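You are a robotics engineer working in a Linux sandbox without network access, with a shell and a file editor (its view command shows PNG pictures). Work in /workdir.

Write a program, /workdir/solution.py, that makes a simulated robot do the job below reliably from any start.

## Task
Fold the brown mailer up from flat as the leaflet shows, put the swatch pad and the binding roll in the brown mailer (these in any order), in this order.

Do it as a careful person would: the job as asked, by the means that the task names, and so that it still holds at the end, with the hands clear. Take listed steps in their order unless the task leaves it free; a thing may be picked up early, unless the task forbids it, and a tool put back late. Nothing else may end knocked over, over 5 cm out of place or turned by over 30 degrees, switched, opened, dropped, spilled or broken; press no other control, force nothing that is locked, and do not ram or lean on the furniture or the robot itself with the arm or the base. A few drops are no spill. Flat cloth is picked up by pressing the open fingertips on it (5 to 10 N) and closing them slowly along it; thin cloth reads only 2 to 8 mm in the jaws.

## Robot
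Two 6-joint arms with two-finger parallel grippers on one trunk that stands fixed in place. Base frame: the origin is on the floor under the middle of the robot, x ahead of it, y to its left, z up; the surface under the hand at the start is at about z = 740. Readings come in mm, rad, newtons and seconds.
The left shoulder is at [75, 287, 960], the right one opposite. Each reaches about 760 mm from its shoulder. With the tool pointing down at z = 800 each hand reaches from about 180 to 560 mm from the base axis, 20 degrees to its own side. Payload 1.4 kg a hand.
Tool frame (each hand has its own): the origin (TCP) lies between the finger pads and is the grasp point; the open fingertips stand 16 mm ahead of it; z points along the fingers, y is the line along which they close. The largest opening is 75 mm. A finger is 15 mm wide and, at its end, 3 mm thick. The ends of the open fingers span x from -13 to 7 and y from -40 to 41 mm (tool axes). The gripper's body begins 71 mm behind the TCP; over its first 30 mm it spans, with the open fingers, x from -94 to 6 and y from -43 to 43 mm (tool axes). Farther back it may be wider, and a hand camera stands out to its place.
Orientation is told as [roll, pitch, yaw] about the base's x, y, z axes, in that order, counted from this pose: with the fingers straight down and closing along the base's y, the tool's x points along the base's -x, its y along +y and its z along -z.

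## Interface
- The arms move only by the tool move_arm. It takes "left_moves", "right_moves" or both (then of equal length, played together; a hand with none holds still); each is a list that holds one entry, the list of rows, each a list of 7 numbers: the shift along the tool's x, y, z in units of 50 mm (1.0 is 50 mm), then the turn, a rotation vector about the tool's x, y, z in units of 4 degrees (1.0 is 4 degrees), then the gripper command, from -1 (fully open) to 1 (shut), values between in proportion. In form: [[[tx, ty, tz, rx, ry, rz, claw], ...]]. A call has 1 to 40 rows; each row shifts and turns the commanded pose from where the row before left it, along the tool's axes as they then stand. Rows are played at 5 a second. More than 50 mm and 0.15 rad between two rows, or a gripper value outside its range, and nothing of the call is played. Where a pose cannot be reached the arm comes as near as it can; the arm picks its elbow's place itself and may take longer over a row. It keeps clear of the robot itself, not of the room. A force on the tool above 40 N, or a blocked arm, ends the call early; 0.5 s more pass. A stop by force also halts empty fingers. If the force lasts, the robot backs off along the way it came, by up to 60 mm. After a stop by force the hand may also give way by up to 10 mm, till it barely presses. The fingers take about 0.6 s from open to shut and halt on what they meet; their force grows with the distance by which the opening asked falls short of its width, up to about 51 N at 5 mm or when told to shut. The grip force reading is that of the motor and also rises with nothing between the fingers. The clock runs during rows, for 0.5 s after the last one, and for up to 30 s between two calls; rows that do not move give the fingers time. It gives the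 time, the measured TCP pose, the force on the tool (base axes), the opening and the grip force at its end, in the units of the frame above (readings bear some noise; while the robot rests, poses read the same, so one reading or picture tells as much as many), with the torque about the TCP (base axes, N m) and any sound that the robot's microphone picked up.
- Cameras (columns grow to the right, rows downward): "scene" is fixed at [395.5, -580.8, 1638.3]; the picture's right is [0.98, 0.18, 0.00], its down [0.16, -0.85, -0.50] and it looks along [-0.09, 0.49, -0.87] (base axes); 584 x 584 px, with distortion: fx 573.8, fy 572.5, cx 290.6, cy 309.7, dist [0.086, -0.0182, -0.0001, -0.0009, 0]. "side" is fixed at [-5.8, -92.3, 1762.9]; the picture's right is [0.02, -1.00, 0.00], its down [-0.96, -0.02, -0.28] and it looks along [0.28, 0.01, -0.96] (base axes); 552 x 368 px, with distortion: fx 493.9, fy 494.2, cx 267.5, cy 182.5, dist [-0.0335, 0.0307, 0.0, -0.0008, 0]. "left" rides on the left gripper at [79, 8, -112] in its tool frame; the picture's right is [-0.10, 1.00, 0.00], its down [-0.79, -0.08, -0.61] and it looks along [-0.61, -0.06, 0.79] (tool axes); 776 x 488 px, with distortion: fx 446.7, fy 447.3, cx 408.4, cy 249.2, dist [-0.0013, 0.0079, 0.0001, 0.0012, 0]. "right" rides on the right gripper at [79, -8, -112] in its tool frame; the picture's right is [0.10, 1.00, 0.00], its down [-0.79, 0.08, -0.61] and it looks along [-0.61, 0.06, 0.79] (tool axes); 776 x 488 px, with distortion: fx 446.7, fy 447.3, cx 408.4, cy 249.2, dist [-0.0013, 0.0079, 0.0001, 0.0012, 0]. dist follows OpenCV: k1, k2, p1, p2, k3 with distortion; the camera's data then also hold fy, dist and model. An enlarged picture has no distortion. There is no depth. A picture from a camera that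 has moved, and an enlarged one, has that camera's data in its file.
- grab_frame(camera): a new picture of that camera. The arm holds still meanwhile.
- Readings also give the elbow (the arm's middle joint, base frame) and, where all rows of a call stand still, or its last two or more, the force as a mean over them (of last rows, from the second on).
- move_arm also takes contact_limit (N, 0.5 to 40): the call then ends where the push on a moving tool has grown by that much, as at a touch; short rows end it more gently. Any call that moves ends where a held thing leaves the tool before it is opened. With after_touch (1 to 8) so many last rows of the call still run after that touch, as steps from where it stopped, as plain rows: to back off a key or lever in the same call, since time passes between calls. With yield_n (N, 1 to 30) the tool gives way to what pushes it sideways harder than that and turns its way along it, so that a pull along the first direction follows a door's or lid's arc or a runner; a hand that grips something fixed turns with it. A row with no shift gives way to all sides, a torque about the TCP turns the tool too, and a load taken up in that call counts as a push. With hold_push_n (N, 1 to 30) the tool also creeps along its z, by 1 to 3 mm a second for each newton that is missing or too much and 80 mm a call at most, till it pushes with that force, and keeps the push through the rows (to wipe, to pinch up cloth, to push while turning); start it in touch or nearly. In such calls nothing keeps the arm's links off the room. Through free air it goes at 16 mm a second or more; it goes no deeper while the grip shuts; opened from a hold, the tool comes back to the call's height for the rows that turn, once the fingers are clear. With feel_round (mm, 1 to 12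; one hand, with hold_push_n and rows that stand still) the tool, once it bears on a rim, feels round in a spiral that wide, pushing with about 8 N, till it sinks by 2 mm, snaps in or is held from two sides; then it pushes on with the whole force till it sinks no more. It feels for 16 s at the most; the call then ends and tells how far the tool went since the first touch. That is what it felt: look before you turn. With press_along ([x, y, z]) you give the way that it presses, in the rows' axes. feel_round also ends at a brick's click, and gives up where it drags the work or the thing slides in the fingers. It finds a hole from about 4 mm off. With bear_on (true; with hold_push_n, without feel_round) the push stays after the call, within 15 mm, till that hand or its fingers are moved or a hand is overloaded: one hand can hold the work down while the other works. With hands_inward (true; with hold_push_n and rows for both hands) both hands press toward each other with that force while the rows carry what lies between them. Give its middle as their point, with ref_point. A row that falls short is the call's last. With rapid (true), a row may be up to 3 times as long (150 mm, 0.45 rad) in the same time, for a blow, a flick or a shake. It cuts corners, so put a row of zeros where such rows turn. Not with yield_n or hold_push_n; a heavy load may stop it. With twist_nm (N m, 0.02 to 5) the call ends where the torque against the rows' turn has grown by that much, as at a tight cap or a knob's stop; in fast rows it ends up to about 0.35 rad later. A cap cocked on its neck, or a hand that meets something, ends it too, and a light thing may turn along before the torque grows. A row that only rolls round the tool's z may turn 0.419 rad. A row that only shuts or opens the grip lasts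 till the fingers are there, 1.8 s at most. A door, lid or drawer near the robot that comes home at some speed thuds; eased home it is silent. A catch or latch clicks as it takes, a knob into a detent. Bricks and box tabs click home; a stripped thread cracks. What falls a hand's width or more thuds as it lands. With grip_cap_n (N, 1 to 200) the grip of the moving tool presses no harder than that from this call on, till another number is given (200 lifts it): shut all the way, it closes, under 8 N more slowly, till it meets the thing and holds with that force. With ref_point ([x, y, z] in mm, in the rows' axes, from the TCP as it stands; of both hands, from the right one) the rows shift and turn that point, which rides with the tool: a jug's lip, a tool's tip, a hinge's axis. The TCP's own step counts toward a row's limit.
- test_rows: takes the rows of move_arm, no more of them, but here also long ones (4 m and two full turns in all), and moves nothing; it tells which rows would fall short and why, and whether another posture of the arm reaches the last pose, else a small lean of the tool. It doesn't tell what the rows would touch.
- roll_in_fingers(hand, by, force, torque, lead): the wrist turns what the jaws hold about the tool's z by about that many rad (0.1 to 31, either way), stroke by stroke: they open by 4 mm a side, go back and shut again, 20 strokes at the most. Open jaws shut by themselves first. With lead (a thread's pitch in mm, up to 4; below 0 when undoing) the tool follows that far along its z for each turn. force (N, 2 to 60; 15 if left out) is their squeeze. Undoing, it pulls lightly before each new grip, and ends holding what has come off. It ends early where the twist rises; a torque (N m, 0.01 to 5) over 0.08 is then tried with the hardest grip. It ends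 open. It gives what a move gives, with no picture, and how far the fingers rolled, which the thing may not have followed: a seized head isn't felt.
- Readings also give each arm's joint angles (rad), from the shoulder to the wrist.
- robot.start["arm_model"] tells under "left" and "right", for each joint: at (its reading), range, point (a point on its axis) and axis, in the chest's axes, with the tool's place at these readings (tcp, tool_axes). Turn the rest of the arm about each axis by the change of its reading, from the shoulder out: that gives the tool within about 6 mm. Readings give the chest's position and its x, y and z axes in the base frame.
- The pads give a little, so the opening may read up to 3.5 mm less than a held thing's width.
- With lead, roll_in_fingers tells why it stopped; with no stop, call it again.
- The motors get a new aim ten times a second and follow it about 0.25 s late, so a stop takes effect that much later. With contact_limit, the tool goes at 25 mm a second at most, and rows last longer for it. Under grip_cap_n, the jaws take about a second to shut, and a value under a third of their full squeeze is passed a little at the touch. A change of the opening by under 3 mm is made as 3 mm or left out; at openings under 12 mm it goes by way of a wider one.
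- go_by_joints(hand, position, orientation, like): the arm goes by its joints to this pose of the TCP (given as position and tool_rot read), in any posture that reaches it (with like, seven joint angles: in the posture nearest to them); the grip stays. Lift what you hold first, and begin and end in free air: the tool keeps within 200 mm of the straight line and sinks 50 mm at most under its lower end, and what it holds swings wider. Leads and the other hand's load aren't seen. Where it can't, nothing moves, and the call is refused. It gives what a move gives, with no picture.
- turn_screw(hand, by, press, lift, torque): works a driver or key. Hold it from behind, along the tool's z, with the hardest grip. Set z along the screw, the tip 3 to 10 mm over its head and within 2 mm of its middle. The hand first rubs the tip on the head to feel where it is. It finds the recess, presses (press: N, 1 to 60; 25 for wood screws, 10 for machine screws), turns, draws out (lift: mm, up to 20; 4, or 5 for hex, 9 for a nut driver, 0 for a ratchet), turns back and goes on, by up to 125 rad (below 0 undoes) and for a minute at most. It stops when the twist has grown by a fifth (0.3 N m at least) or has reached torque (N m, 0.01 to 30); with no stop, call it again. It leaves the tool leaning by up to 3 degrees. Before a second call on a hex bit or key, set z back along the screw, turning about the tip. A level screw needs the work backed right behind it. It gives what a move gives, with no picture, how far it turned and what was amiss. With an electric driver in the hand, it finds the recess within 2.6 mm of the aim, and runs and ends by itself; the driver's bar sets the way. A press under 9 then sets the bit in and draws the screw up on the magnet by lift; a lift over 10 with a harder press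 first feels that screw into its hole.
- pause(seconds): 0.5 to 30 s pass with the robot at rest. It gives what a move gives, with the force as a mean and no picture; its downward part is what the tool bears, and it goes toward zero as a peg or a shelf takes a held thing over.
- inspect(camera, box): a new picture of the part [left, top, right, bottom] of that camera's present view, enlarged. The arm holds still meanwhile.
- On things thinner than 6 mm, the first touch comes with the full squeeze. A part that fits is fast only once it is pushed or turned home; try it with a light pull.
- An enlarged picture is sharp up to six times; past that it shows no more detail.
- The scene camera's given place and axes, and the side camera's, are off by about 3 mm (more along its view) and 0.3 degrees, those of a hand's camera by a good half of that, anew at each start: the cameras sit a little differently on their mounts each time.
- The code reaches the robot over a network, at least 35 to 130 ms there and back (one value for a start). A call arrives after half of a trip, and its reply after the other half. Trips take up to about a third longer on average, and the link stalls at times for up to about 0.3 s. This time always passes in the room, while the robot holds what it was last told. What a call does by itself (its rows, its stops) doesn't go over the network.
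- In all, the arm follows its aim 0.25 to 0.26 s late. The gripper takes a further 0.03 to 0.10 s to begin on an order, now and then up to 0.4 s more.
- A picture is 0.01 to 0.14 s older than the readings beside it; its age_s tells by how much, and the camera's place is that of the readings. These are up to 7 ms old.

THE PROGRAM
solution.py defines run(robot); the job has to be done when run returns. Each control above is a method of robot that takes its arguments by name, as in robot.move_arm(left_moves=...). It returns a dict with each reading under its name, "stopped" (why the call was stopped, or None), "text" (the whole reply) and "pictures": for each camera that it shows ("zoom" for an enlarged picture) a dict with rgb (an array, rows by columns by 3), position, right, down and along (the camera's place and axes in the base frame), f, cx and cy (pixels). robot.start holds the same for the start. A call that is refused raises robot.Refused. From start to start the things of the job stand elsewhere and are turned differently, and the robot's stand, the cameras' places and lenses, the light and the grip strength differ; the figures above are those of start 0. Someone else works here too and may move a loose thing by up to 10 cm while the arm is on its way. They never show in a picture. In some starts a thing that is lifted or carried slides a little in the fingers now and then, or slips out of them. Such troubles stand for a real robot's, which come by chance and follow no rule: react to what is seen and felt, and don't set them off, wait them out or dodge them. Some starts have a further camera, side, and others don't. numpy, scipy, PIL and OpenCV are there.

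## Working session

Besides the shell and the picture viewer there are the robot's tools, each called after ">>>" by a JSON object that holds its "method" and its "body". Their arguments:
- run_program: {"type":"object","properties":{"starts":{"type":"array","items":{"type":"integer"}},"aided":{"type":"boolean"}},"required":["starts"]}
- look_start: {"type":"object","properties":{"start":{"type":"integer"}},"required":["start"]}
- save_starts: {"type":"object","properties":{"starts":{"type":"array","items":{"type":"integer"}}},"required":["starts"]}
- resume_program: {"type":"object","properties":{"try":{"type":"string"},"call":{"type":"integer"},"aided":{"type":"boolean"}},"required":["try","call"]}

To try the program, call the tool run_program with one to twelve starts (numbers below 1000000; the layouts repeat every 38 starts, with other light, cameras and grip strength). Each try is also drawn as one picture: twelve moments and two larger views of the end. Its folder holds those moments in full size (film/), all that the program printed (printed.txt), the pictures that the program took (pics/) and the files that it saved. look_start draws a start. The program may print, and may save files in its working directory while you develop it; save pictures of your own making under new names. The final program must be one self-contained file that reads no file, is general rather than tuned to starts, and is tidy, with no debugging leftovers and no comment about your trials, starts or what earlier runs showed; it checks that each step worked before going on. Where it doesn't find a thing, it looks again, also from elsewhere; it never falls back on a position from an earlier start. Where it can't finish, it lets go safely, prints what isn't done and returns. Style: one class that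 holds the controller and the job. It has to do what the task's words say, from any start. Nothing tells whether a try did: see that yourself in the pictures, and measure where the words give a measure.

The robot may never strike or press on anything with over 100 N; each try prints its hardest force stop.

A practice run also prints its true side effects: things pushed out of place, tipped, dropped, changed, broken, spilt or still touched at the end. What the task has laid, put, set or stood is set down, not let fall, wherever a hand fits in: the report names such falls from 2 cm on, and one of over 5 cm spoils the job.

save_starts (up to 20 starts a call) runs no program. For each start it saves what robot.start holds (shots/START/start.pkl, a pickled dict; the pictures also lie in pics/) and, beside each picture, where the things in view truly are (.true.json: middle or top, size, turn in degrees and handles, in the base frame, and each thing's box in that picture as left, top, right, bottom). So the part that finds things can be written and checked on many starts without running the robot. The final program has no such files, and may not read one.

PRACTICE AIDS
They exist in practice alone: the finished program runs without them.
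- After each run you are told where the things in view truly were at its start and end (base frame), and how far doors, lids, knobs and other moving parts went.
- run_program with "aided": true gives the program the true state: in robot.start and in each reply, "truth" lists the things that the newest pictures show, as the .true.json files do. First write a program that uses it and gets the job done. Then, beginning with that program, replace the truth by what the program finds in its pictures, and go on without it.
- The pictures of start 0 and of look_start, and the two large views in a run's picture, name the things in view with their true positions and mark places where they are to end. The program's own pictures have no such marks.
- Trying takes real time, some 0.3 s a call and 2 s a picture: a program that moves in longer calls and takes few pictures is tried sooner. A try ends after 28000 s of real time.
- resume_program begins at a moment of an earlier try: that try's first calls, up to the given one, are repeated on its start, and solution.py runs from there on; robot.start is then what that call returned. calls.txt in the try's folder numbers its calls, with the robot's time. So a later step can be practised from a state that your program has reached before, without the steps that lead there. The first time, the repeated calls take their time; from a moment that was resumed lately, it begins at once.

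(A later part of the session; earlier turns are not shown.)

```bash
cd /workdir; ls; cat b.sh; cat final.py; wc -l src/*.py
```

```text
b.sh
cal.py
caldata.py
cho.py
dev.py
dry.py
e.py
e1.py
e1_.py
e2.py
e3.py
ed.py
f.sh
final.py
fits.pkl
g.sh
geo.py
grid0.pkl
grid1.pkl
h.sh
k.sh
kk.sh
layouts.pkl
lib.py
mk.sh
mont.py
n.sh
o1.txt
o2.txt
off.py
pics
r.sh
runs
s.sh
scan0.pkl
scan1.pkl
sh.py
shots
smoke.py
solution.py
src
src_088
src_093
src_099
src_114
src_119
src_120
src_123
src_124
src_132
src_134
st.sh
start0
sweep.pkl
t1.py
t10.py
t100.py
t101.py
t102.py
t103.py
t104.py
t105.py
t106.py
t107.py
t11.py
t110.py
t12.py
t120.py
t13.py
t14.py
t15.py
t16.py
t17.py
t18.py
t19.py
t2.py
t20.py
t21.py
t22.py
t23.py
t24.py
t25.py
t26.py
t27.py
t3.py
t30.py
t31.py
t32.py
t33.py
t34.py
t35.py
t36.py
t37.py
t38.py
t39.py
t4.py
t40.py
t41.py
t42.py
t43.py
t44.py
t5.py
t50.py
t51.py
t52.py
t6.py
t60.py
t61.py
t62.py
t63.py
t64.py
t65.py
t66.py
t67.py
t68.py
t69.py
t7.py
t70.py
t71.py
t72.py
t73.py
t74.py
t75.py
t76.py
t77.py
t78.py
t79.py
t8.py
t80.py
t81.py
t82.py
t83.py
t84.py
t85.py
t86.py
t87.py
t88.py
t9.py
t90.py
t91.py
t92.py
t93.py
t94.py
t95.py
t96.py
t97.py
t98.py
t99.py
top.py
v
vis.py
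cat src/a_head.py src/a2_eye.py src/a3_room.py src/b_arm.py src/c_see.py src/d_job.py src/e_pack.py src/harness.py src/fine.py src/exp.py > solution.py
"""Builds the final solution.py from src, without the development notes."""
import ast,re,sys
src=''.join(open('src/'+f).read() for f in('a_head.py','a2_eye.py','a3_room.py','b_arm.py','c_see.py','d_job.py','e_pack.py'))
lines=src.split('\n');drop=set()
for n in ast.walk(ast.parse(src)):
    if isinstance(n,ast.Expr) and isinstance(n.value,ast.Call) and getattr(n.value.func,'attr','') in('note','saw'): drop|=set(range(n.lineno-1,n.end_lineno))
    if isinstance(n,ast.FunctionDef) and n.name in('note','saw','stages'): drop|=set(range(n.lineno-2,n.end_lineno))
out='\n'.join(l for i,l in enumerate(lines) if i not in drop).rstrip()+'\n\n\ndef run(robot):\n    MailerJob(robot).work()\n'
compile(out,'s','exec');open(sys.argv[1] if sys.argv[1:] else 'solution.py','w').write(out)
print(len(out.split('\n')),'lines;',sum(len(l)>100 for l in out.split('\n')),'over 100')
   274 src/a2_eye.py
   134 src/a3_room.py
   227 src/a_head.py
   285 src/b_arm.py
   121 src/c_see.py
   486 src/d_job.py
   396 src/e_pack.py
     3 src/exp.py
     6 src/fine.py
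   104 src/harness.py
  2036 total
```

```bash
cd /workdir; cat src/a_head.py src/harness.py src/exp.py src/fine.py
```

```text
"""Folds the mailer up from its flat blank and packs the swatch pad and the binding roll.

Lengths are in mm, forces in N and angles in degrees, except for joint angles. Moves are
written in the mailer's frame: u toward the lid, v toward the moving hand's own side, z up.
"""
import re
from collections import namedtuple
from contextlib import suppress
from functools import lru_cache, partial
from itertools import cycle, product

import cv2
import numpy as np
from scipy.optimize import least_squares
from scipy.spatial import ConvexHull, cKDTree
from scipy.spatial.transform import Rotation

HANDS = ('left', 'right')
SIDE = {'left': 1, 'right': -1}
OTHER = {'left': 'right', 'right': 'left'}
TABLE = 740.0
TABLE_COLOUR, CARD_COLOUR = (82, 102, 123), (184, 154, 119)
CARD = 2.8
JAWS = 75.0
UP = np.array([0.0, 0.0, 1.0])
TIP = (0, 0, 16)
FINGERS_DOWN = np.diag([-1.0, 1.0, -1.0])

# The arm: link lengths, joint ranges, the motors' stiffness (N m / rad) and the joints' sag
# beyond the motors (degrees / N m).
UPPER_ARM, FOREARM, FOREARM_KINK, WRIST = 264.0, 252.2, 0.2408, 74.0
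WRIST_TO_TCP, WRIST_MOTOR = np.array([43.8, 0.0, 166.4]), 50.0
JOINT_MIN = np.array([-2.58, -1.53, 0.035, -1.535, -1.535, -2.059])
JOINT_MAX = np.array([2.58, 2.05, 3.05, 1.535, 1.535, 2.059])
STIFFNESS = np.array([300.0, 330.0, 400.0, 17.0, 15.0, 9.0])
SAG = np.array([0.07, 0.075, 0.02, 0.55, 0.7, 0.7])

# A hand may not come nearer to the robot than this x while it is below this z.
CHEST_FRONT, CHEST_TOP = 162.0, 876.0

# The likely size of each error of an arm: joint zeros, sag and play of the joints,
# turn and shift of the arm's foot, turn and shift of the hand's camera.
ARM_ERRORS = np.r_[[2.5] * 6, 1e-3, 0.02, 0.03, 0.2, 0.25, 0.2, [1e-3] * 3, 0.3, 0.2, 0.2,
                   1, 1, 0.4, 6, 6, 5, [0.2] * 3, 1.5, 1.5, 2]

# The places, and the tool's yaw, roll and lean, from which the hands view the flat blank.
SURVEY = (((-30, 150, 170), (0, 0, -5)), ((0, 160, 110), (0, -12, 20)),
          ((-10, 120, 100), (0, 35, 10)), ((40, 120, 120), (40, 45, -10)),
          ((0, 140, 150), (35, 10, 0)), ((10, 90, 120), (-10, 20, 35)),
          ((-10, 140, 150), (-45, 0, 5)), ((-40, 110, 100), (-80, -15, 30)),
          ((0, 130, 120), (-95, -45, 5)), ((40, 140, 110), (-90, 20, 0)),
          ((20, 170, 170), (-85, 0, -10)))

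# How a hand sweeps an ear in: the ear's angle, the tool's yaw, roll and lean, and the place of
# the fingertips along and up the ear.
EAR_PATHS = {
    ('left', 'back'): ((-44, 77, 40, -18, 52, 39), (0, 36, 50, -4, 48, 36), (50, 30, 57, 6, 43, 25),
                       (100, 24, 52, 22, 40, 24), (158, 37, 52, 30, 41, 23)),
    ('right', 'back'): ((-40, 91, 41, -18, 52, 41), (0, 83, 31, -13, 48, 39),
                        (50, 72, 29, -19, 43, 25), (100, 38, 51, -4, 40, 24),
                        (158, 37, 52, 30, 41, 23)),
    ('left', 'front'): ((-32, 79, 7, -39, 50, 24), (0, 66, 21, -34, 47, 22),
                        (50, 33, 26, -33, 43, 22), (100, 53, 23, -34, 40, 23),
                        (158, 62, 3, -41, 41, 22)),
    ('right', 'front'): ((-32, -98, -33, 34, 51, 22), (0, -107, -44, 31, 48, 22),
                         (50, -111, -36, 34, 43, 22), (100, -64, 18, 42, 41, 22),
                         (158, -86, 16, 48, 41, 22))}

# From where the right hand looks for the things: x, how far right of the mailer, yaw and lean.
LOOKOUTS = ((390, 290, 90, -25), (330, 330, 0, -12), (400, 400, 60, -10), (290, 230, 90, -15),
            (450, 300, 110, -10))

# Where a fingertip may press on the flat blank to drag it.
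DRAG_SPOTS = ((-93, 92), (-90, 130), (-35, 132), (0, 92), (35, 132), (92, 130), (93, 92))

# The things to pack, in the order in which they go in: length, width and height.
ROLL, PAD = 'binding roll', 'swatch pad'
THINGS = {ROLL: (54, 54, 32), PAD: (93, 53, 25)}

# One waypoint: the tool point `ref` goes to `point`, and the tool pushes there with `push`.
Step = namedtuple('Step', 'point turn opening push ref speed rows',
                  defaults=(None, None, (0, 0, 0), TIP, 30, 1))
Order = namedtuple('Order', 'place turn opening')
Push = namedtuple('Push', 'force ref')
NO_PUSH = Push(np.zeros(3), np.zeros(3))
Panel = namedtuple('Panel', 'parent hinge axis corners')
View = namedtuple('View', 'position axes focal centre dist colour card table')
Edges = namedtuple('Edges', 'chosen flat pixels across')
Fit = namedtuple('Fit', 'view pose angles edges pose_doubt angle_doubt')


class Trouble(Exception):
    """A step did not work."""


def vec(*values):
    return np.array(values, float)


def spin(vector):
    """The rotation matrix of a rotation vector in degrees."""
    return cv2.Rodrigues(np.radians(np.asarray(vector, float)))[0]


def spin_of(matrix):
    return Rotation.from_matrix(matrix).as_rotvec(degrees=True)


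def tool(yaw, roll=0, lean=0):
    """Fingers down, then leaned toward the camera, rolled toward the +y finger and yawed."""
    return spin((0, 0, yaw)) @ spin((-roll, 0, 0)) @ spin((0, -lean, 0)) @ FINGERS_DOWN


OVERVIEW = Step((-70, 220, 150), tool(-20, 5, 8))
BESIDE_LID = Step((40, 225, 140), tool(-10, 20, 10))
BOX_VIEW = Step((-20, 185, 165), tool(-90), JAWS)
WALL_VIEWS = {'front': Step((-35, 205, 135), tool(-90, 0, 5), JAWS),
              'back': Step((-50, 205, 135), tool(-90, 0, 5), 0)}

# How one hand pins the floor while the other works.
HOLDS = {'back': Step(vec(-26, 55, 5), tool(-100, -50, 8), 0, vec(0, 0, -18)),
         'front': Step(vec(-12, 40, 5), tool(-10, 0, 20), 50, vec(-4, 0, -24)),
         'right ears': Step(vec(26, 40, 5), tool(-8, 0, 37), 50, vec(-4, 0, -24)),
         'left side': Step(vec(15, 40, 5), tool(-32, 0, 42), 50, vec(0, 0, -22)),
         'right side': Step(vec(8, 36, 5), tool(-20, 0, 36), 50, vec(0, 0, -22)),
         'packing': Step(vec(8, -36, 5), tool(-20, 0, 36), 50, vec(0, 0, -22))}


def drawn_back(step, far, up):
    """The step, taken back along the fingers and raised."""
    return step._replace(point=step.point - far * step.turn[:, 2] + up * UP)


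def blend(x, table):
    """Interpolates the rows of a table whose first column is x."""
    table = np.array(table, float)
    return np.array([np.interp(x, table[:, 0], column) for column in table[:, 1:].T])


def joint_room(q):
    """How far (mm at the tool) the joints are from their ends."""
    return 200 * np.minimum(q - JOINT_MIN, JOINT_MAX - q).min()


def subdivide(orders):
    """The orders, with more put between them wherever one row of move_arm would be too long."""
    close = orders[:1]
    for last, order in zip(orders, orders[1:]):
        shift, swing = order.place - last.place, spin_of(last.turn.T @ order.turn)
        count = int(max(np.linalg.norm(shift) / 49, np.linalg.norm(swing) / 8.5)) + 1
        close += [Order(last.place + shift * part, last.turn @ spin(swing * part), order.opening)
                  for part in np.arange(1, count) / count] + [order]
    return close


def row_between(last, order):
    return np.r_[(order.place - last.place) @ last.turn / 50, spin_of(last.turn.T @ order.turn) / 4,
                 np.clip(1 - 2 * order.opening / JAWS, -1, 1)].round(7).tolist()


def inside(corners, points):
    """Which points lie in a convex polygon."""
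    edges = np.roll(corners, -1, 0) - corners
    sides = (edges[:, 0] * (points[..., None, 1] - corners[:, 1])
             - edges[:, 1] * (points[..., None, 0] - corners[:, 0]))
    return (sides >= 0).all(-1) | (sides <= 0).all(-1)


def mailer_panels():
    """The panels of the flat blank, each with the hinge that joins it to its parent."""
    def across(*half):
        return np.array(half + tuple((u, -v) for u, v in half[::-1]), float)

    panels = {
        'floor': Panel(None, None, None, across((-64, 103.3), (64, 103.3))),
        'front': Panel('floor', (-64, 0), (0, 1), across((-122, 101.4), (-64, 101.4))),
        'back': Panel('floor', (64, 0), (0, -1), across((64, 101.4), (122, 101.4))),
        'lid': Panel('back', (122, 0), (0, -1), across((122, 93), (247, 93))),
        'tuck': Panel('lid', (247, 0), (0, -1),
                      across((247, 88), (278, 88), (288, 85), (295.5, 77), (299, 65)))}
    ear = [(67, 100), (120, 100), (117.7, 135), (104, 161), (70, 161), (67, 157)]
    wing = [(126, 92), (129, 104), (138, 117), (155, 129.5), (178, 142), (223, 142), (240, 92)]
    for hand, s in SIDE.items():
        for name, parent, hinge, corners in (
                ('front ear', 'front', 100, [(-u, v) for u, v in ear]),
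                ('back ear', 'back', 100, ear),
                ('wing', 'lid', 92, wing),
                ('outer', 'floor', 103.3,
                 [(-65.4, 103.3), (65.4, 103.3), (65.4, 161.3), (-65.4, 161.3)]),
                ('top', f'{hand} outer', 161.3,
                 [(-65.4, 161.3), (65.4, 161.3), (62, 168), (-62, 168)]),
                ('inner', f'{hand} top', 168, [(-62, 168), (62, 168), (58.7, 225), (-58.7, 225)]),
                ('back tab', f'{hand} inner', 225,
                 [(22, 225), (47, 225), (45.5, 228), (23.5, 228)]),
                ('front tab', f'{hand} inner', 225,
                 [(-22, 225), (-47, 225), (-45.5, 228), (-23.5, 228)])):
            panels[f'{hand} {name}'] = Panel(parent, (0, s * hinge), (s, 0),
                                             np.array(corners) * (1.0, s))
    return panels


PANELS = mailer_panels()


def fold(angles):
    """Each panel's turn and shift from the flat blank, for the given crease angles."""
    frames = {'floor': (np.eye(3), np.zeros(3))}
    for name, panel in list(PANELS.items())[1:]:
        turn = spin(vec(*panel.axis, 0) * angles.get(name, 0))
        hinge = vec(*panel.hinge, CARD / 2)
        parent_turn, parent_shift = frames[panel.parent]
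        frames[name] = parent_turn @ turn, parent_shift + parent_turn @ (hinge - turn @ hinge)
    return frames


def touch(names, angles, spot, turn):
    """Where the tip is when the shut fingers bear on the panels' outside, over a flat spot."""
    back = np.arange(66.0)
    half = np.interp(back, (0, 10, 25, 45, 65), (2.5, 4, 7, 14, 22))
    finger = np.vstack([np.c_[x, y, -back] for x in (5.5 + 0 * back, -6 - back)
                        for y in (half, -half)])
    panel_turn, panel_shift = fold(angles)[names[0]]
    finger = finger @ turn.T @ panel_turn + (*spot, 0)
    over = np.any([inside(PANELS[name].corners, finger) for name in names], 0)
    return panel_turn @ (*spot, -finger[over, 2].max()) + panel_shift


import pickle, glob, builtins, time, traceback, os
np.set_printoptions(precision=1,suppress=True,linewidth=200)
def print(*a):
    with open('notes.txt','a') as f: builtins.print(*a,file=f)
TN={'tuck flap':'tuck','front wall':'front','back wall':'back','lid':'lid'}
for _s in HANDS:
    for _n,_k in [('outer wall','outer'),('wall top','top'),('inner wall','inner'),('front ear','front ear'),('back ear','back ear'),('lid wing','wing')]: TN[f'{_s} {_n}']=f'{_s} {_k}'
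MID={'floor':(0,0),'back':(92.9,0),'front':(-92.9,0),'lid':(184.3,0)}
for _s,_k in SIDE.items(): MID.update({_s+' back ear':(91.8,128.4*_k),_s+' front ear':(-91.8,128.4*_k),_s+' inner':(0,196.4*_k),_s+' outer':(0,132.4*_k),_s+' top':(0,164.8*_k),_s+' wing':(186.1,113.4*_k)})
def short(n): return n if ' ' not in n else n[0].upper()+''.join(w[0] for w in n.split()[1:])
def truth_of(truth):
    C={};an={}
    for t in truth or []:
        if t['name'].startswith('brown') and 'centre' in t:
            n=TN.get(t['name'][13:],'floor');C[n]=t['centre']
            if 'now' in t: an[n]=t['now']
            if n=='floor': fl=t
    return C,an
def plain(x):
    if hasattr(x,'_fields'): return {'__nt':type(x).__name__,'v':[plain(a) for a in x]}
    if isinstance(x,dict): return {k:plain(v) for k,v in x.items()}
    if isinstance(x,(list,tuple)): return type(x)(plain(v) for v in x)
    return x.copy() if isinstance(x,np.ndarray) else x
def unplain(x):
    if isinstance(x,dict): return globals()[x['__nt']](*map(unplain,x['v'])) if '__nt' in x else {k:unplain(v) for k,v in x.items()}
    if isinstance(x,(list,tuple)): return type(x)(unplain(v) for v in x)
    return x
class Spy:
    def __init__(s,robot): s.r=robot;s.start=robot.start;s.angles={};s.C={};s.T={};s.feed(robot.start)
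    def feed(s,r):
        if r.get('truth'):
            s.C,an=truth_of(r['truth']);s.angles.update(an);s.T.update({t['name']:t for t in r['truth']})
        return r
    def pose(s):
        F=fold(s.angles);ks=[k for k in MID if k in s.C and abs((F[k][0]@vec(*MID[k],1.4)+F[k][1])[2]+740-s.C[k][2])<2.5]
        if len(ks)<3: return None
        a=np.array([(F[k][0]@vec(*MID[k],1.4)+F[k][1])[:2] for k in ks]);b=np.array([s.C[k][:2] for k in ks]);a0,b0=a-a.mean(0),b-b.mean(0)
        y=np.degrees(np.arctan2((a0[:,0]*b0[:,1]-a0[:,1]*b0[:,0]).sum(),(a0*b0).sum()))
        return np.r_[b.mean(0)-spin((0,0,y))[:2,:2]@a.mean(0),y]
    def __getattr__(s,n):
        f=getattr(s.r,n);return (lambda **k:s.feed(f(**k))) if callable(f) and n!='Refused' else f
class Dev(MailerJob):
    gauge=None;use_truth=False
    def __init__(s,robot):
        if robot.start['clock']>0: robot.start={**robot.start,**robot.pause(seconds=.5),'pictures':pickle.load(open('/workdir/shots/0/start.pkl','rb'))['pictures']}
        super().__init__(Spy(robot));s.log=[];s.states={};s.hand='left';s.seen={}
    KEEP=('stages','lastpic','robot','reading','log','states','seen')
    def checkpoint(s,i):
        s.states[i]=dict({k:plain(v) for k,v in s.__dict__.items() if k not in s.KEEP and not callable(v)},_spy=(dict(s.robot.angles),dict(s.robot.T)),_clock=s.reading['clock'],_pos=[s.read_pose(h)[0] for h in HANDS])
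        pickle.dump(s.states,open('states.pkl','wb'));print(f'== stage {i} at {s.reading["clock"]:.1f}')
    def restore(s,t0):
        for f in sorted(glob.glob('/workdir/runs/*/states.pkl'))[::-1]:
            S=pickle.load(open(f,'rb'))
            for i,d in sorted(S.items()):
                if abs(d['_clock']-t0)<2.5 and sum(np.linalg.norm(p-s.read_pose(h)[0]) for p,h in zip(d['_pos'],HANDS))<3:
                    s.__dict__.update({k:unplain(v) for k,v in d.items() if k[0]!='_' and k!='use_truth'});s.robot.angles={**d['_spy'][0],**s.robot.angles};s.robot.T={**d['_spy'][1],**s.robot.T}
                    s.home=s.home if s.home.any() else s.pose;s.order={h:Order(*o[:2],s.opening[h]) for h,o in s.order.items()};s.states={k:v for k,v in S.items() if k<i};print('resumed',f,i);return i
        raise SystemExit('no state')
    def picture(s,c):
        s.lastpic=super().picture(c);return s.lastpic
    def shoot(s,hand):
        shot=super().shoot(hand);p=s.lastpic;v=s.sight(hand,shot)
        s.log.append(dict(cam=hand,pic=p,tag=f"{s.reading['clock']:.0f}",posture=shot[0],mount=shot[1][:2],view=v[:2],pose=s.pose.copy(),angles=dict(s.angles),tpose=s.tpose(),tangles=dict(s.robot.angles),T=dict(s.robot.T),clock=s.reading['clock'],reading={k:v for k,v in s.reading.items() if k not in('pictures','text','truth')}))
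        return shot
    def tpose(s):
        t=s.robot.pose()
        return t if t is None or s.gauge is None else s.gauged(t)
    def gauged(s,t): return (t-s.gauge[0])@spin((0,0,s.gauge[1][2]-s.gauge[0][2])).T+s.gauge[1]
    def saw(s,name,pose,score):
        t=s.robot.T.get(name);e=''
        if t and s.gauge is not None:
            e=pose-s.gauged(vec(*t['centre'][:2],t.get('yaw',0)));e[2]=(e[2]+90)%180-90 if name==PAD else 0;e=f"err{e.round().astype(int)} z{t['centre'][2]:.0f}"+f" tilt{t.get('tilt')}"*bool(t.get('tilt'))
        print(f'   saw{len(s.log)-1} {name[-4:]} {pose.round().astype(int)} {score:.2f} {e}')
    def play(s,rows,**k):
        s.hand=list(rows)[0];super().play(rows,**k)
    def survey(s):
        t=time.process_time();r=super().survey();tp=s.robot.pose()
        if tp is not None: s.gauge=tp,s.pose.copy()
        print('survey',s.pose,'gauge',None if tp is None else s.pose-tp,'cpu',round(time.process_time()-t));return r
    def note(s,text):
        h=s.hand;_,ax,_=s.frame(h);an=s.robot.angles;tp=s.tpose()
        ch=' '.join(f'{short(k)}={v:.0f}' for k,v in an.items() if abs(v-s.seen.get(k,0))>=1.5);s.seen.update({k:v for k,v in an.items() if abs(v-s.seen.get(k,0))>=1.5})
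        mv='' if tp is None or np.abs((tp-s.pose)/(2.5,2.5,1)).max()<1 else f'M{np.r_[(tp-s.pose)[:2]@spin((0,0,tp[2]))[:2,:2],tp[2]-s.pose[2]].round().astype(int)}'
        if s.robot.C.get('floor',(0,0,0))[2]>743: mv+=f" UP{s.robot.C['floor'][2]-741:.0f}"
        err=(s.true_pose(h)[0]+s.true_pose(h)[1]@TIP-s.aim[h][0]-s.aim[h][1]@TIP)@ax
        f=lambda a:','.join(f'{x:.0f}' for x in a)
        o=vec(*s.reading[HANDS[h=='left']+'_wrist_force'])
        if np.linalg.norm(o)>28 or 8<np.linalg.norm(o)<11: mv+=f' H({f(o)})'
        print(f"[{s.reading['clock']:.0f}] {text}: {h[0]}({f(s.tip(h))}) e({f(err)}) F({f(vec(*s.reading[h+'_wrist_force'])@ax)}) g{s.width(h):.0f}/{s.reading[h+'_finger_force']:.0f} {ch} {mv} {'CLICK'*s.reading['text'].count('click')}".replace('-0,','0,').replace('-0)','0)'))
    def look(s,hand,*creases,**k):
        f=super().look(hand,*creases,**k);s.hand=hand;s.log[-1].update(creases=creases,k=k);tp=s.tpose()
        s.note(f"look{len(s.log)-1} n{len(f.edges.chosen)} a{agreement(*f[:3]):.2f} "+' '.join(f'{short(c)}:{s.angles[c]:.0f}/{s.robot.angles.get(c,0):.0f}' for c in creases))
        return f
def run(robot):
    t0=robot.start['clock'];j=Dev(robot);first=j.restore(t0) if t0>0 else 0
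    try:
        setup(j)
        for i,st in enumerate(j.stages()):
            if first<=i<=LAST: j.checkpoint(i);st()
        j.checkpoint(min(LAST+1,i+1))
    except Exception as e:
        tb=traceback.extract_tb(e.__traceback__);print('EXC',type(e).__name__,str(e)[:200],[f'{t.name}:{t.lineno}' for t in tb[1:]][:6])
        for j.hand in HANDS: j.note('end')
    pickle.dump(plain(j.log),open('log.pkl','wb'))
LAST=30
def setup(j):
    pass
def use_fine(j):
    def fine(t):
        a=j.robot.angles;h=j.hand;_,ax,m=j.frame(h);R=ax.T@j.true_pose(h)[1]@m
        f=lambda a:','.join(f'{x:.0f}' for x in a)
        print(f"{t}({f(j.tip(h))})r{np.degrees(np.arcsin(-R[1,2])):.0f} F({f(vec(*j.reading[h+'_wrist_force'])@ax)}) g{j.width(h):.0f}/{j.reading[h+'_finger_force']:.0f} "+' '.join(f'{c}{a.get(k,0):.0f}' for c,k in zip(('o','t','i','fe','be','F','B'),(h+' outer',h+' top',h+' inner',h+' front ear',h+' back ear','front','back'))),'CLICK'*j.reading['text'].count('click'))
    j.note=fine
```

```bash
cd /workdir; cat src/b_arm.py src/c_see.py
```

```text
class MailerJob:
    """The controller of both arms and the job that they do."""

    def __init__(self, robot):
        self.robot = robot
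        self.reading = robot.start
        self.errors = {hand: np.zeros(len(ARM_ERRORS)) for hand in HANDS}
        self.order, self.aim, self.push, self.mount = {}, {}, {}, {}
        self.opening = {hand: JAWS for hand in HANDS}
        self.pose = self.home = np.zeros(3)
        self.angles, self.known, self.holding = {}, {}, {}
        self.level = dict.fromkeys(HANDS, 0)
        self.clicks = 0
        self.things = {}
        self.table = self.clutter = self.berth = None
        for hand in HANDS:
            self.take_stock(hand)
            view, (place, turn) = view_of(robot.start['pictures'][hand]), self.read_pose(hand)
            self.mount[hand] = (view.position - place) @ turn, view.axes @ turn

    # ---- Kinematics

    @staticmethod
    def shoulder(hand):
        return vec(60, 300 * SIDE[hand], 960)

    def forward(self, hand, q):
        """The TCP's place and turn, and a point on each joint's axis with that axis."""
        heading = spin((0, 0, np.degrees(q[0])))
        out, across = heading[:, 0], heading[:, 1]
        shoulder = self.shoulder(hand) + 20 * out
        elbow = shoulder + UPPER_ARM * (np.sin(q[1]) * out + np.cos(q[1]) * UP)
        bend = q[1] + q[2] - FOREARM_KINK
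        wrist = elbow + FOREARM * (np.sin(bend) * out + np.cos(bend) * UP)
        pitched = heading @ spin((0, np.degrees(q[1:4].sum()) - 90, 0))
        flange = wrist + WRIST * pitched[:, 0]
        turn = (pitched @ spin((0, 0, np.degrees(q[4]))) @ spin((-np.degrees(q[5]), 0, 0))
                @ spin((0, 90, 0)))
        points = np.array([self.shoulder(hand), shoulder, elbow, wrist, flange, flange])
        axes = np.array([UP, across, across, across, pitched[:, 2], -turn[:, 2]])
        return flange + turn @ WRIST_TO_TCP, turn, points, axes

    def inverse(self, hand, place, turn):
        """The joint angles of a pose, and how far (mm) it lies inside the arm's reach."""
        flange = place - turn @ WRIST_TO_TCP - self.shoulder(hand)
        heading = np.arctan2(flange[1], flange[0])
        out = vec(np.cos(heading), np.sin(heading), 0)
        across = vec(-out[1], out[0], 0)
        pitch = np.arctan2(-turn[2, 2], turn[:, 2] @ out)
        ahead = np.cos(pitch) * out - np.sin(pitch) * UP
        above = np.sin(pitch) * out + np.cos(pitch) * UP
        wrist = flange - WRIST * ahead - 20 * out
        span = np.linalg.norm(wrist)
        bend = np.arccos(np.clip((span ** 2 - UPPER_ARM ** 2 - FOREARM ** 2)
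                                 / (2 * UPPER_ARM * FOREARM), -1, 1))
        lift = (np.arctan2(wrist @ out, wrist[2])
                - np.arctan2(FOREARM * np.sin(bend), UPPER_ARM + FOREARM * np.cos(bend)))
        elbow = bend + FOREARM_KINK
        q = vec(heading, lift, elbow, pitch - lift - elbow + np.pi / 2,
                np.arcsin(np.clip(turn[:, 2] @ across, -1, 1)),
                np.arctan2(-turn[:, 1] @ above, -turn[:, 0] @ above))
        return q, min(joint_room(q), UPPER_ARM + FOREARM - span)

    def margin(self, hand, place, turn):
        """How far a pose lies inside the arm's reach, with large errors of its joints allowed for."""
        q, room = self.inverse(hand, place, turn)
        return min(room, 8 + joint_room(q - np.radians(self.errors[hand][:6])))

    def posture(self, hand, place, turn, push=NO_PUSH):
        """A pose's joint angles, and the joints' torques from the arm's weight and from a push."""
        q = self.inverse(hand, place, turn)[0]
        _, _, points, axes = self.forward(hand, q)

        def torques(at, force):
            return (np.cross(at - points, force) * axes).sum(1) / 1000

        weight = sum(torques(centre, -9.81 * mass * UP) * (np.arange(6) < joints)
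                     for centre, mass, joints in ((points[2], 1.0, 2), (points[3], 0.8, 3),
                                                  (points[4], 0.4, 4),
                                                  (place + turn @ (-44, 0, -120), 1.0, 6)))
        return q, weight, torques(place + turn @ push.ref, push.force)

    def corrected(self, hand, posture, errors):
        """Where the tool truly is when the motors read this posture."""
        q, weight, effort = posture
        load = weight - effort
        off = errors[:6] + (SAG + errors[6:12]) * load + errors[12:18] * np.tanh(load / 0.05)
        place, turn, _, _ = self.forward(hand, q + np.radians(off))
        foot, tilt = self.shoulder(hand), spin(errors[18:21])
        return foot + tilt @ (place - foot) + errors[21:24], tilt @ turn

    def order_for(self, hand, place, turn, push):
        """The pose to order so that the soft arm truly gets there and pushes with that force."""
        order_place, order_turn = place, turn
        for _ in range(3):
            posture = self.posture(hand, order_place, order_turn, push)
            got_place, got_turn = self.corrected(hand, posture, self.errors[hand])
            order_place = order_place + place - got_place
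            order_turn = turn @ got_turn.T @ order_turn
        q, room = self.inverse(hand, order_place, order_turn)
        order_place, order_turn, _, _ = self.forward(
            hand, np.clip(q + posture[2] / STIFFNESS, JOINT_MIN, JOINT_MAX))
        too_near = max(-chest_gap(order_place, order_turn), 0)
        if room < -10 or too_near > 30:
            raise Trouble(f'the {hand} hand cannot reach {place.round()}')
        return order_place + (too_near, 0, 0), order_turn

    # ---- Readings

    def read_pose(self, hand):
        turn = Rotation.from_euler('xyz', self.reading[f'{hand}_tool_rot']).as_matrix()
        return vec(*self.reading[f'{hand}_position']), turn @ FINGERS_DOWN

    def true_pose(self, hand):
        return self.corrected(hand, self.posture(hand, *self.read_pose(hand), self.push[hand]),
                              self.errors[hand])

    def take_stock(self, hand):
        """Plans the hand's next move from where it stands now."""
        self.push[hand] = NO_PUSH
        self.order[hand] = Order(*self.read_pose(hand), self.opening[hand])
        self.aim[hand] = self.true_pose(hand)

    def frame(self, hand, pose=None):
        """The origin and axes of the mailer's frame, and the mirror for this hand's side."""
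        x, y, yaw = self.pose if pose is None else pose
        mirror = np.diag([1.0, SIDE[hand], 1.0])
        return vec(x, y, TABLE), spin((0, 0, yaw)) @ mirror, mirror

    def tip(self, hand, ref=TIP):
        """Where a point of the tool is in the mailer's frame."""
        origin, axes, mirror = self.frame(hand)
        place, turn = self.true_pose(hand)
        return (place + turn @ mirror @ ref - origin) @ axes

    def width(self, hand):
        return self.reading[f'{hand}_grip_width']

    def bearing(self, hand):
        """How hard the tool presses down."""
        return self.reading[f'{hand}_wrist_force'][2]

    # ---- Moves

    def target(self, hand, step, pose=None):
        """The TCP's place and turn in the base frame at a step."""
        origin, axes, mirror = self.frame(hand, pose)
        turn = self.aim[hand][1] if step.turn is None else axes @ step.turn @ mirror
        return origin + axes @ step.point - turn @ mirror @ step.ref, turn

    def room(self, hand, steps, pose=None):
        """How far (mm) the worst of these steps lies inside the arm's reach."""
        return min(self.margin(hand, *self.target(hand, step, pose)) for step in steps)

    def row(self, hand, place, turn, opening, push=NO_PUSH):
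        """Takes this as the hand's new aim, and gives the order that leads there."""
        order = Order(*self.order_for(hand, place, turn, push), opening)
        self.aim[hand], self.opening[hand], self.push[hand] = (place, turn), opening, push
        return order

    def straight(self, hand, steps):
        """The orders that go through the steps on straight lines."""
        _, axes, mirror = self.frame(hand)
        rows = []
        for step in steps:
            ref = mirror @ step.ref
            (place, turn), opening, push = self.aim[hand], self.opening[hand], self.push[hand].force
            goal_place, goal_turn = self.target(hand, step)
            start = place + turn @ ref
            shift, swing = goal_place + goal_turn @ ref - start, spin_of(turn.T @ goal_turn)
            spread = 0 if step.opening is None else step.opening - opening
            extra = axes @ step.push - push
            count = int(np.ceil(max(step.rows, np.linalg.norm(shift) / step.speed,
                                    np.linalg.norm(swing) / 7, np.linalg.norm(extra) / 8)))
            for part in np.arange(1, count + 1) / count:
                now = turn @ spin(swing * part)
                rows.append(self.row(hand, start + shift * part - now @ ref, now,
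                                     opening + spread * part, Push(push + extra * part, ref)))
        return rows

    def play(self, orders, carrying=False, **options):
        """Plays each hand's orders, and takes them up again where a mere brush has ended them."""
        moving = list(orders)
        for _ in range(8):
            stop, orders = self.send(orders, options)
            if not stop:
                return
            meant = {hand: orders.get(hand) or [self.order[hand]] for hand in HANDS}
            for hand in HANDS:
                self.order[hand] = Order(*self.read_pose(hand), self.order[hand].opening)
            if carrying or 'held thing' not in stop:
                break
            self.note('brush')
            orders = {hand: some[:1] + some for hand, some in meant.items()}
        for hand in HANDS:
            if hand in moving:
                self.take_stock(hand)
            else:
                self.send({hand: meant[hand][-1:] * 3}, {})
        raise Trouble(f'a move ended early ({stop})')

    def send(self, orders, options):
        """Calls move_arm; if it stops, tells why and which orders are left."""
        rows = {hand: subdivide([self.order[hand], *some]) for hand, some in orders.items()}
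        count = max(map(len, rows.values()))
        rows = {hand: some + some[-1:] * (count - len(some)) for hand, some in rows.items()}
        for first in range(0, count - 1, 40):
            self.reading = self.robot.move_arm(**options, **{
                f'{hand}_moves': [list(map(row_between, some[first:first + 40], some[first + 1:]))]
                for hand, some in rows.items()})
            self.clicks += self.reading['text'].count('click')
            stop = self.reading['stopped'] or ''.join(key for key in self.reading if 'reach' in key)
            if stop:
                reached = first + int((re.findall(r'row (\d+)', stop) or [1])[0])
                return stop, {hand: some[reached:] for hand, some in rows.items()}
        self.order.update({hand: some[-1] for hand, some in rows.items()})
        return None, {}

    def move(self, hand, *steps, **options):
        self.play({hand: self.straight(hand, steps)}, **options)

    def grip(self, hand, opening, **options):
        """Opens or shuts the fingers in one go, with the arm held still."""
        self.opening[hand] = opening
        self.play({hand: [self.order[hand]._replace(opening=opening)] * 4}, **options)

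    def land(self, hand, step, clear=14, **options):
        """Lowers the tool till it bears on what lies near a step; tells how much higher that is."""
        self.move(hand, drawn_back(step, 0, clear + 4), drawn_back(step, 0, clear), **options)
        free = self.bearing(hand)
        for height in np.arange(clear - 3, -8, -2.5):
            self.move(hand, drawn_back(step, 0, height), **options)
            if self.bearing(hand) > free + 6:
                break
        return self.tip(hand, step.ref)[2] - step.point[2]

    def lack(self, hand, step):
        """The further push that would bring the soft arm to this step's point."""
        _, axes, mirror = self.frame(hand)
        place, turn, points, hinges = self.forward(hand, self.inverse(hand, *self.aim[hand])[0])
        levers = np.cross(hinges, place + turn @ mirror @ step.ref - points) @ axes
        give = levers.T * (1 / STIFFNESS + np.radians(SAG)) @ levers / 1000
        return np.linalg.solve(give + 0.2 * np.eye(3), step.point - self.tip(hand, step.ref))

    def follow(self, hand, *legs):
        """Moves leg by leg against the card's spring, and adds the push that has been lacking."""
        extra = np.zeros(3)
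        for leg in legs:
            self.move(hand, *(step._replace(push=step.push + extra) for step in leg))
            self.note(f'leg {leg[-1].point.round()} {(leg[-1].push + extra).round()}')
            extra += np.clip(0.75 * self.lack(hand, leg[-1]), -5, 5)
            extra *= 16 / max(np.linalg.norm(extra), 16)

    def swing(self, hand, step):
        """The orders that turn the joints evenly to a step, through free air."""
        start = self.inverse(hand, *self.aim[hand])[0]
        goal = self.inverse(hand, *self.target(hand, step))[0]
        path = [self.forward(hand, q)[:2] for q in np.linspace(start, goal, 9)]
        length = sum(max(np.linalg.norm(b[0] - a[0]) / 42,
                         np.linalg.norm(spin_of(a[1].T @ b[1])) / 7.5)
                     for a, b in zip(path, path[1:]))
        opening = self.opening[hand] if step.opening is None else step.opening
        return [self.row(hand, *self.forward(hand, q)[:2], opening)
                for q in np.linspace(start, goal, int(length) + 2)[1:]]

    def travel(self, hand, *steps, **options):
        self.play({hand: [row for step in steps for row in self.swing(hand, step)]}, **options)
        if not options:
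            self.true_up(hand)

    def true_up(self, hand):
        """Orders a free hand's pose anew and whole, since stops put the sum of its rows off."""
        (place, turn, _), (read_place, read_turn) = self.order[hand], self.read_pose(hand)
        if np.linalg.norm(np.r_[spin_of(turn.T @ read_turn), (place - read_place) / 5]) > 0.8:
            self.note('true')
            with suppress(self.robot.Refused):
                self.reading = self.robot.go_by_joints(
                    hand=hand, position=place.tolist(), like=self.reading[f'{hand}_joint angles'],
                    orientation=Rotation.from_matrix(turn @ FINGERS_DOWN).as_euler('xyz').tolist())
                if self.reading['stopped']:
                    self.take_stock(hand)

    def wait(self, seconds):
        self.reading = self.robot.pause(seconds=seconds)

    # ---- Seeing

    def picture(self, camera):
        return self.robot.grab_frame(camera=camera)['pictures'][camera]

    def shoot(self, hand):
        """The arm's posture, and a picture of the hand's camera placed in the tool's frame."""
        view = view_of(self.picture(hand))
        position, axes = self.mount[hand]
        turn = view.axes.T @ axes
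        return (self.posture(hand, view.position - turn @ position, turn, self.push[hand]),
                view._replace(position=position, axes=axes))

    def sight(self, hand, shot, errors=None):
        """The view of a shot, from where the camera truly was."""
        errors = self.errors[hand] if errors is None else errors
        place, turn = self.corrected(hand, shot[0], errors)
        mount = nudged(shot[1], errors[24:])
        return mount._replace(position=place + turn @ mount.position, axes=mount.axes @ turn.T)

    def within_reach(self, hand, step):
        """The step, drawn lower or toward the hand's shoulder as far as its reach asks."""
        origin, axes, _ = self.frame(hand)
        home = ((self.shoulder(hand) + (150, 0, 0) - origin) @ axes - step.point) * (1, 1, 0)
        for back in np.arange(0, 1, 0.05):
            for height in (step.point[2], min(step.point[2], 130)):
                nearer = step._replace(point=vec(*step.point[:2], height) + back * home)
                if self.room(hand, [nearer]) > 20 and chest_gap(*self.target(hand, nearer)) > -10:
                    return nearer
        raise Trouble(f'the {hand} hand cannot get above the mailer')

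    def find_blank(self):
        """The blank's rough pose: from the fixed cameras if they show it, else from the hands."""
        def best_of(pictures):
            return max((seek_mailer(view_of(picture), vec(360, 100, 0), {}, 230, 60)
                        for picture in pictures), key=lambda found: found[1])

        pose, score = best_of(picture for name, picture in self.robot.start['pictures'].items()
                              if name not in HANDS)
        for v in (260, 120):
            if score > 0.25:
                break
            self.pose = vec(360, 0, 0)
            self.play({hand: self.swing(hand, Step((-60, v, 230), tool(-35))) for hand in HANDS})
            pose, score = best_of(map(self.picture, ('scene', *HANDS)))
        if score < 0.15:
            raise Trouble('the flat mailer is not to be seen')
        return pose

    def survey(self):
        """Views the blank from many postures, to learn its pose and both arms' errors."""
        blank = self.find_blank()
        self.pose = vec(max(blank[0], 380), blank[1], np.clip(blank[2], 5, 15))
        shots = []
        for point, turn in SURVEY:
            step = Step(point, tool(*turn))
            self.play({hand: self.swing(hand, self.within_reach(hand, step)) for hand in HANDS})
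            shots += [(hand, self.shoot(hand)) for hand in HANDS]
        fits = [align(seek_camera(self.sight(hand, shot), blank), blank, {}, (3, 15), (0, 0), {},
                      (20, 12, 6, 3)) for hand, shot in shots]
        blank = self.calibrate(blank, shots, [fit.edges for fit in fits])
        edges = [find_edges(self.sight(hand, shot), blank, {}, 5) for hand, shot in shots]
        self.pose = self.calibrate(blank, shots, edges)
        return [self.sight(hand, shot) for hand, shot in shots]

    def calibrate(self, blank, shots, edges):
        """Fits both arms' errors and the blank's pose to the edges found in the shots."""
        used = [(hand, shot, found) for (hand, shot), found in zip(shots, edges)
                if len(found.chosen) > 50]
        if min(sum(hand == each for each, _, _ in used) for hand in HANDS) < 5:
            raise Trouble('the hands do not see enough of the blank')
        doubt = np.r_[20, 20, 3, ARM_ERRORS, ARM_ERRORS]

        def unpack(x):
            return blank + (x * doubt)[:3], dict(zip(HANDS, np.split((x * doubt)[3:], 2)))

        def misses(x):
            pose, errors = unpack(x)
            return 0.3 * np.concatenate([x] + [
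                misfit(self.sight(hand, shot, errors[hand]), pose, {}, found)
                for hand, shot, found in used])

        start = np.r_[0, 0, 0, self.errors['left'], self.errors['right']] / doubt
        result = least_squares(misses, start, loss='soft_l1', f_scale=0.3, max_nfev=15)
        if np.median(abs(result.fun[len(doubt):])) > 0.3 * 2.5:
            raise Trouble('the pictures of the blank do not agree')
        pose, self.errors = unpack(result.x)
        for hand in HANDS:
            self.aim[hand] = self.true_pose(hand)
        return pose

    def settle(self, pose):
        """Takes this as the mailer's pose; what lies in it has moved along."""
        turn = spin((0, 0, pose[2] - self.pose[2]))
        self.things.update({name: pose + turn @ (spot - self.pose)
                            for name, spot in self.things.items() if self.in_box(spot)})
        self.pose = pose

    def look(self, hand, *creases, locate=True, anywhere=False):
        """Brings these creases' angles, and the mailer's pose, up to date from a new picture."""
        view = self.sight(hand, self.shoot(hand))
        fit = read_mailer(view, self.pose, self.angles, creases)
        agreed = agreement(*fit[:3])
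        if locate and agreed < (0.78 if anywhere else 0.6):
            for angles in (self.angles, {**self.angles, **self.known}):
                pose = seek_mailer(view, self.pose, angles, 120, 30)[0]
                other = read_mailer(view, pose, angles, creases)
                if agreement(*other[:3]) > max(agreed + 0.1, 0.7) and len(other.edges.chosen) > 25:
                    fit, agreed, self.angles = other, agreement(*other[:3]), dict(angles)
            if anywhere and agreed < 0.4:
                raise Trouble('the mailer does not look as it should')
            if not anywhere and np.linalg.norm(fit.pose - self.pose) > 15:
                raise Trouble('the mailer has moved')
        self.angles.update({crease: fit.angles[crease] for crease in creases})
        if locate and len(fit.edges.chosen) > 25:
            self.settle(fit.pose)
            self.angles.update({wall: fit.angles[wall] for wall in ('front', 'back')
                                if fit.angle_doubt.get(wall, 9) < 1.5})
        self.known = dict(self.angles)
        return fit
```

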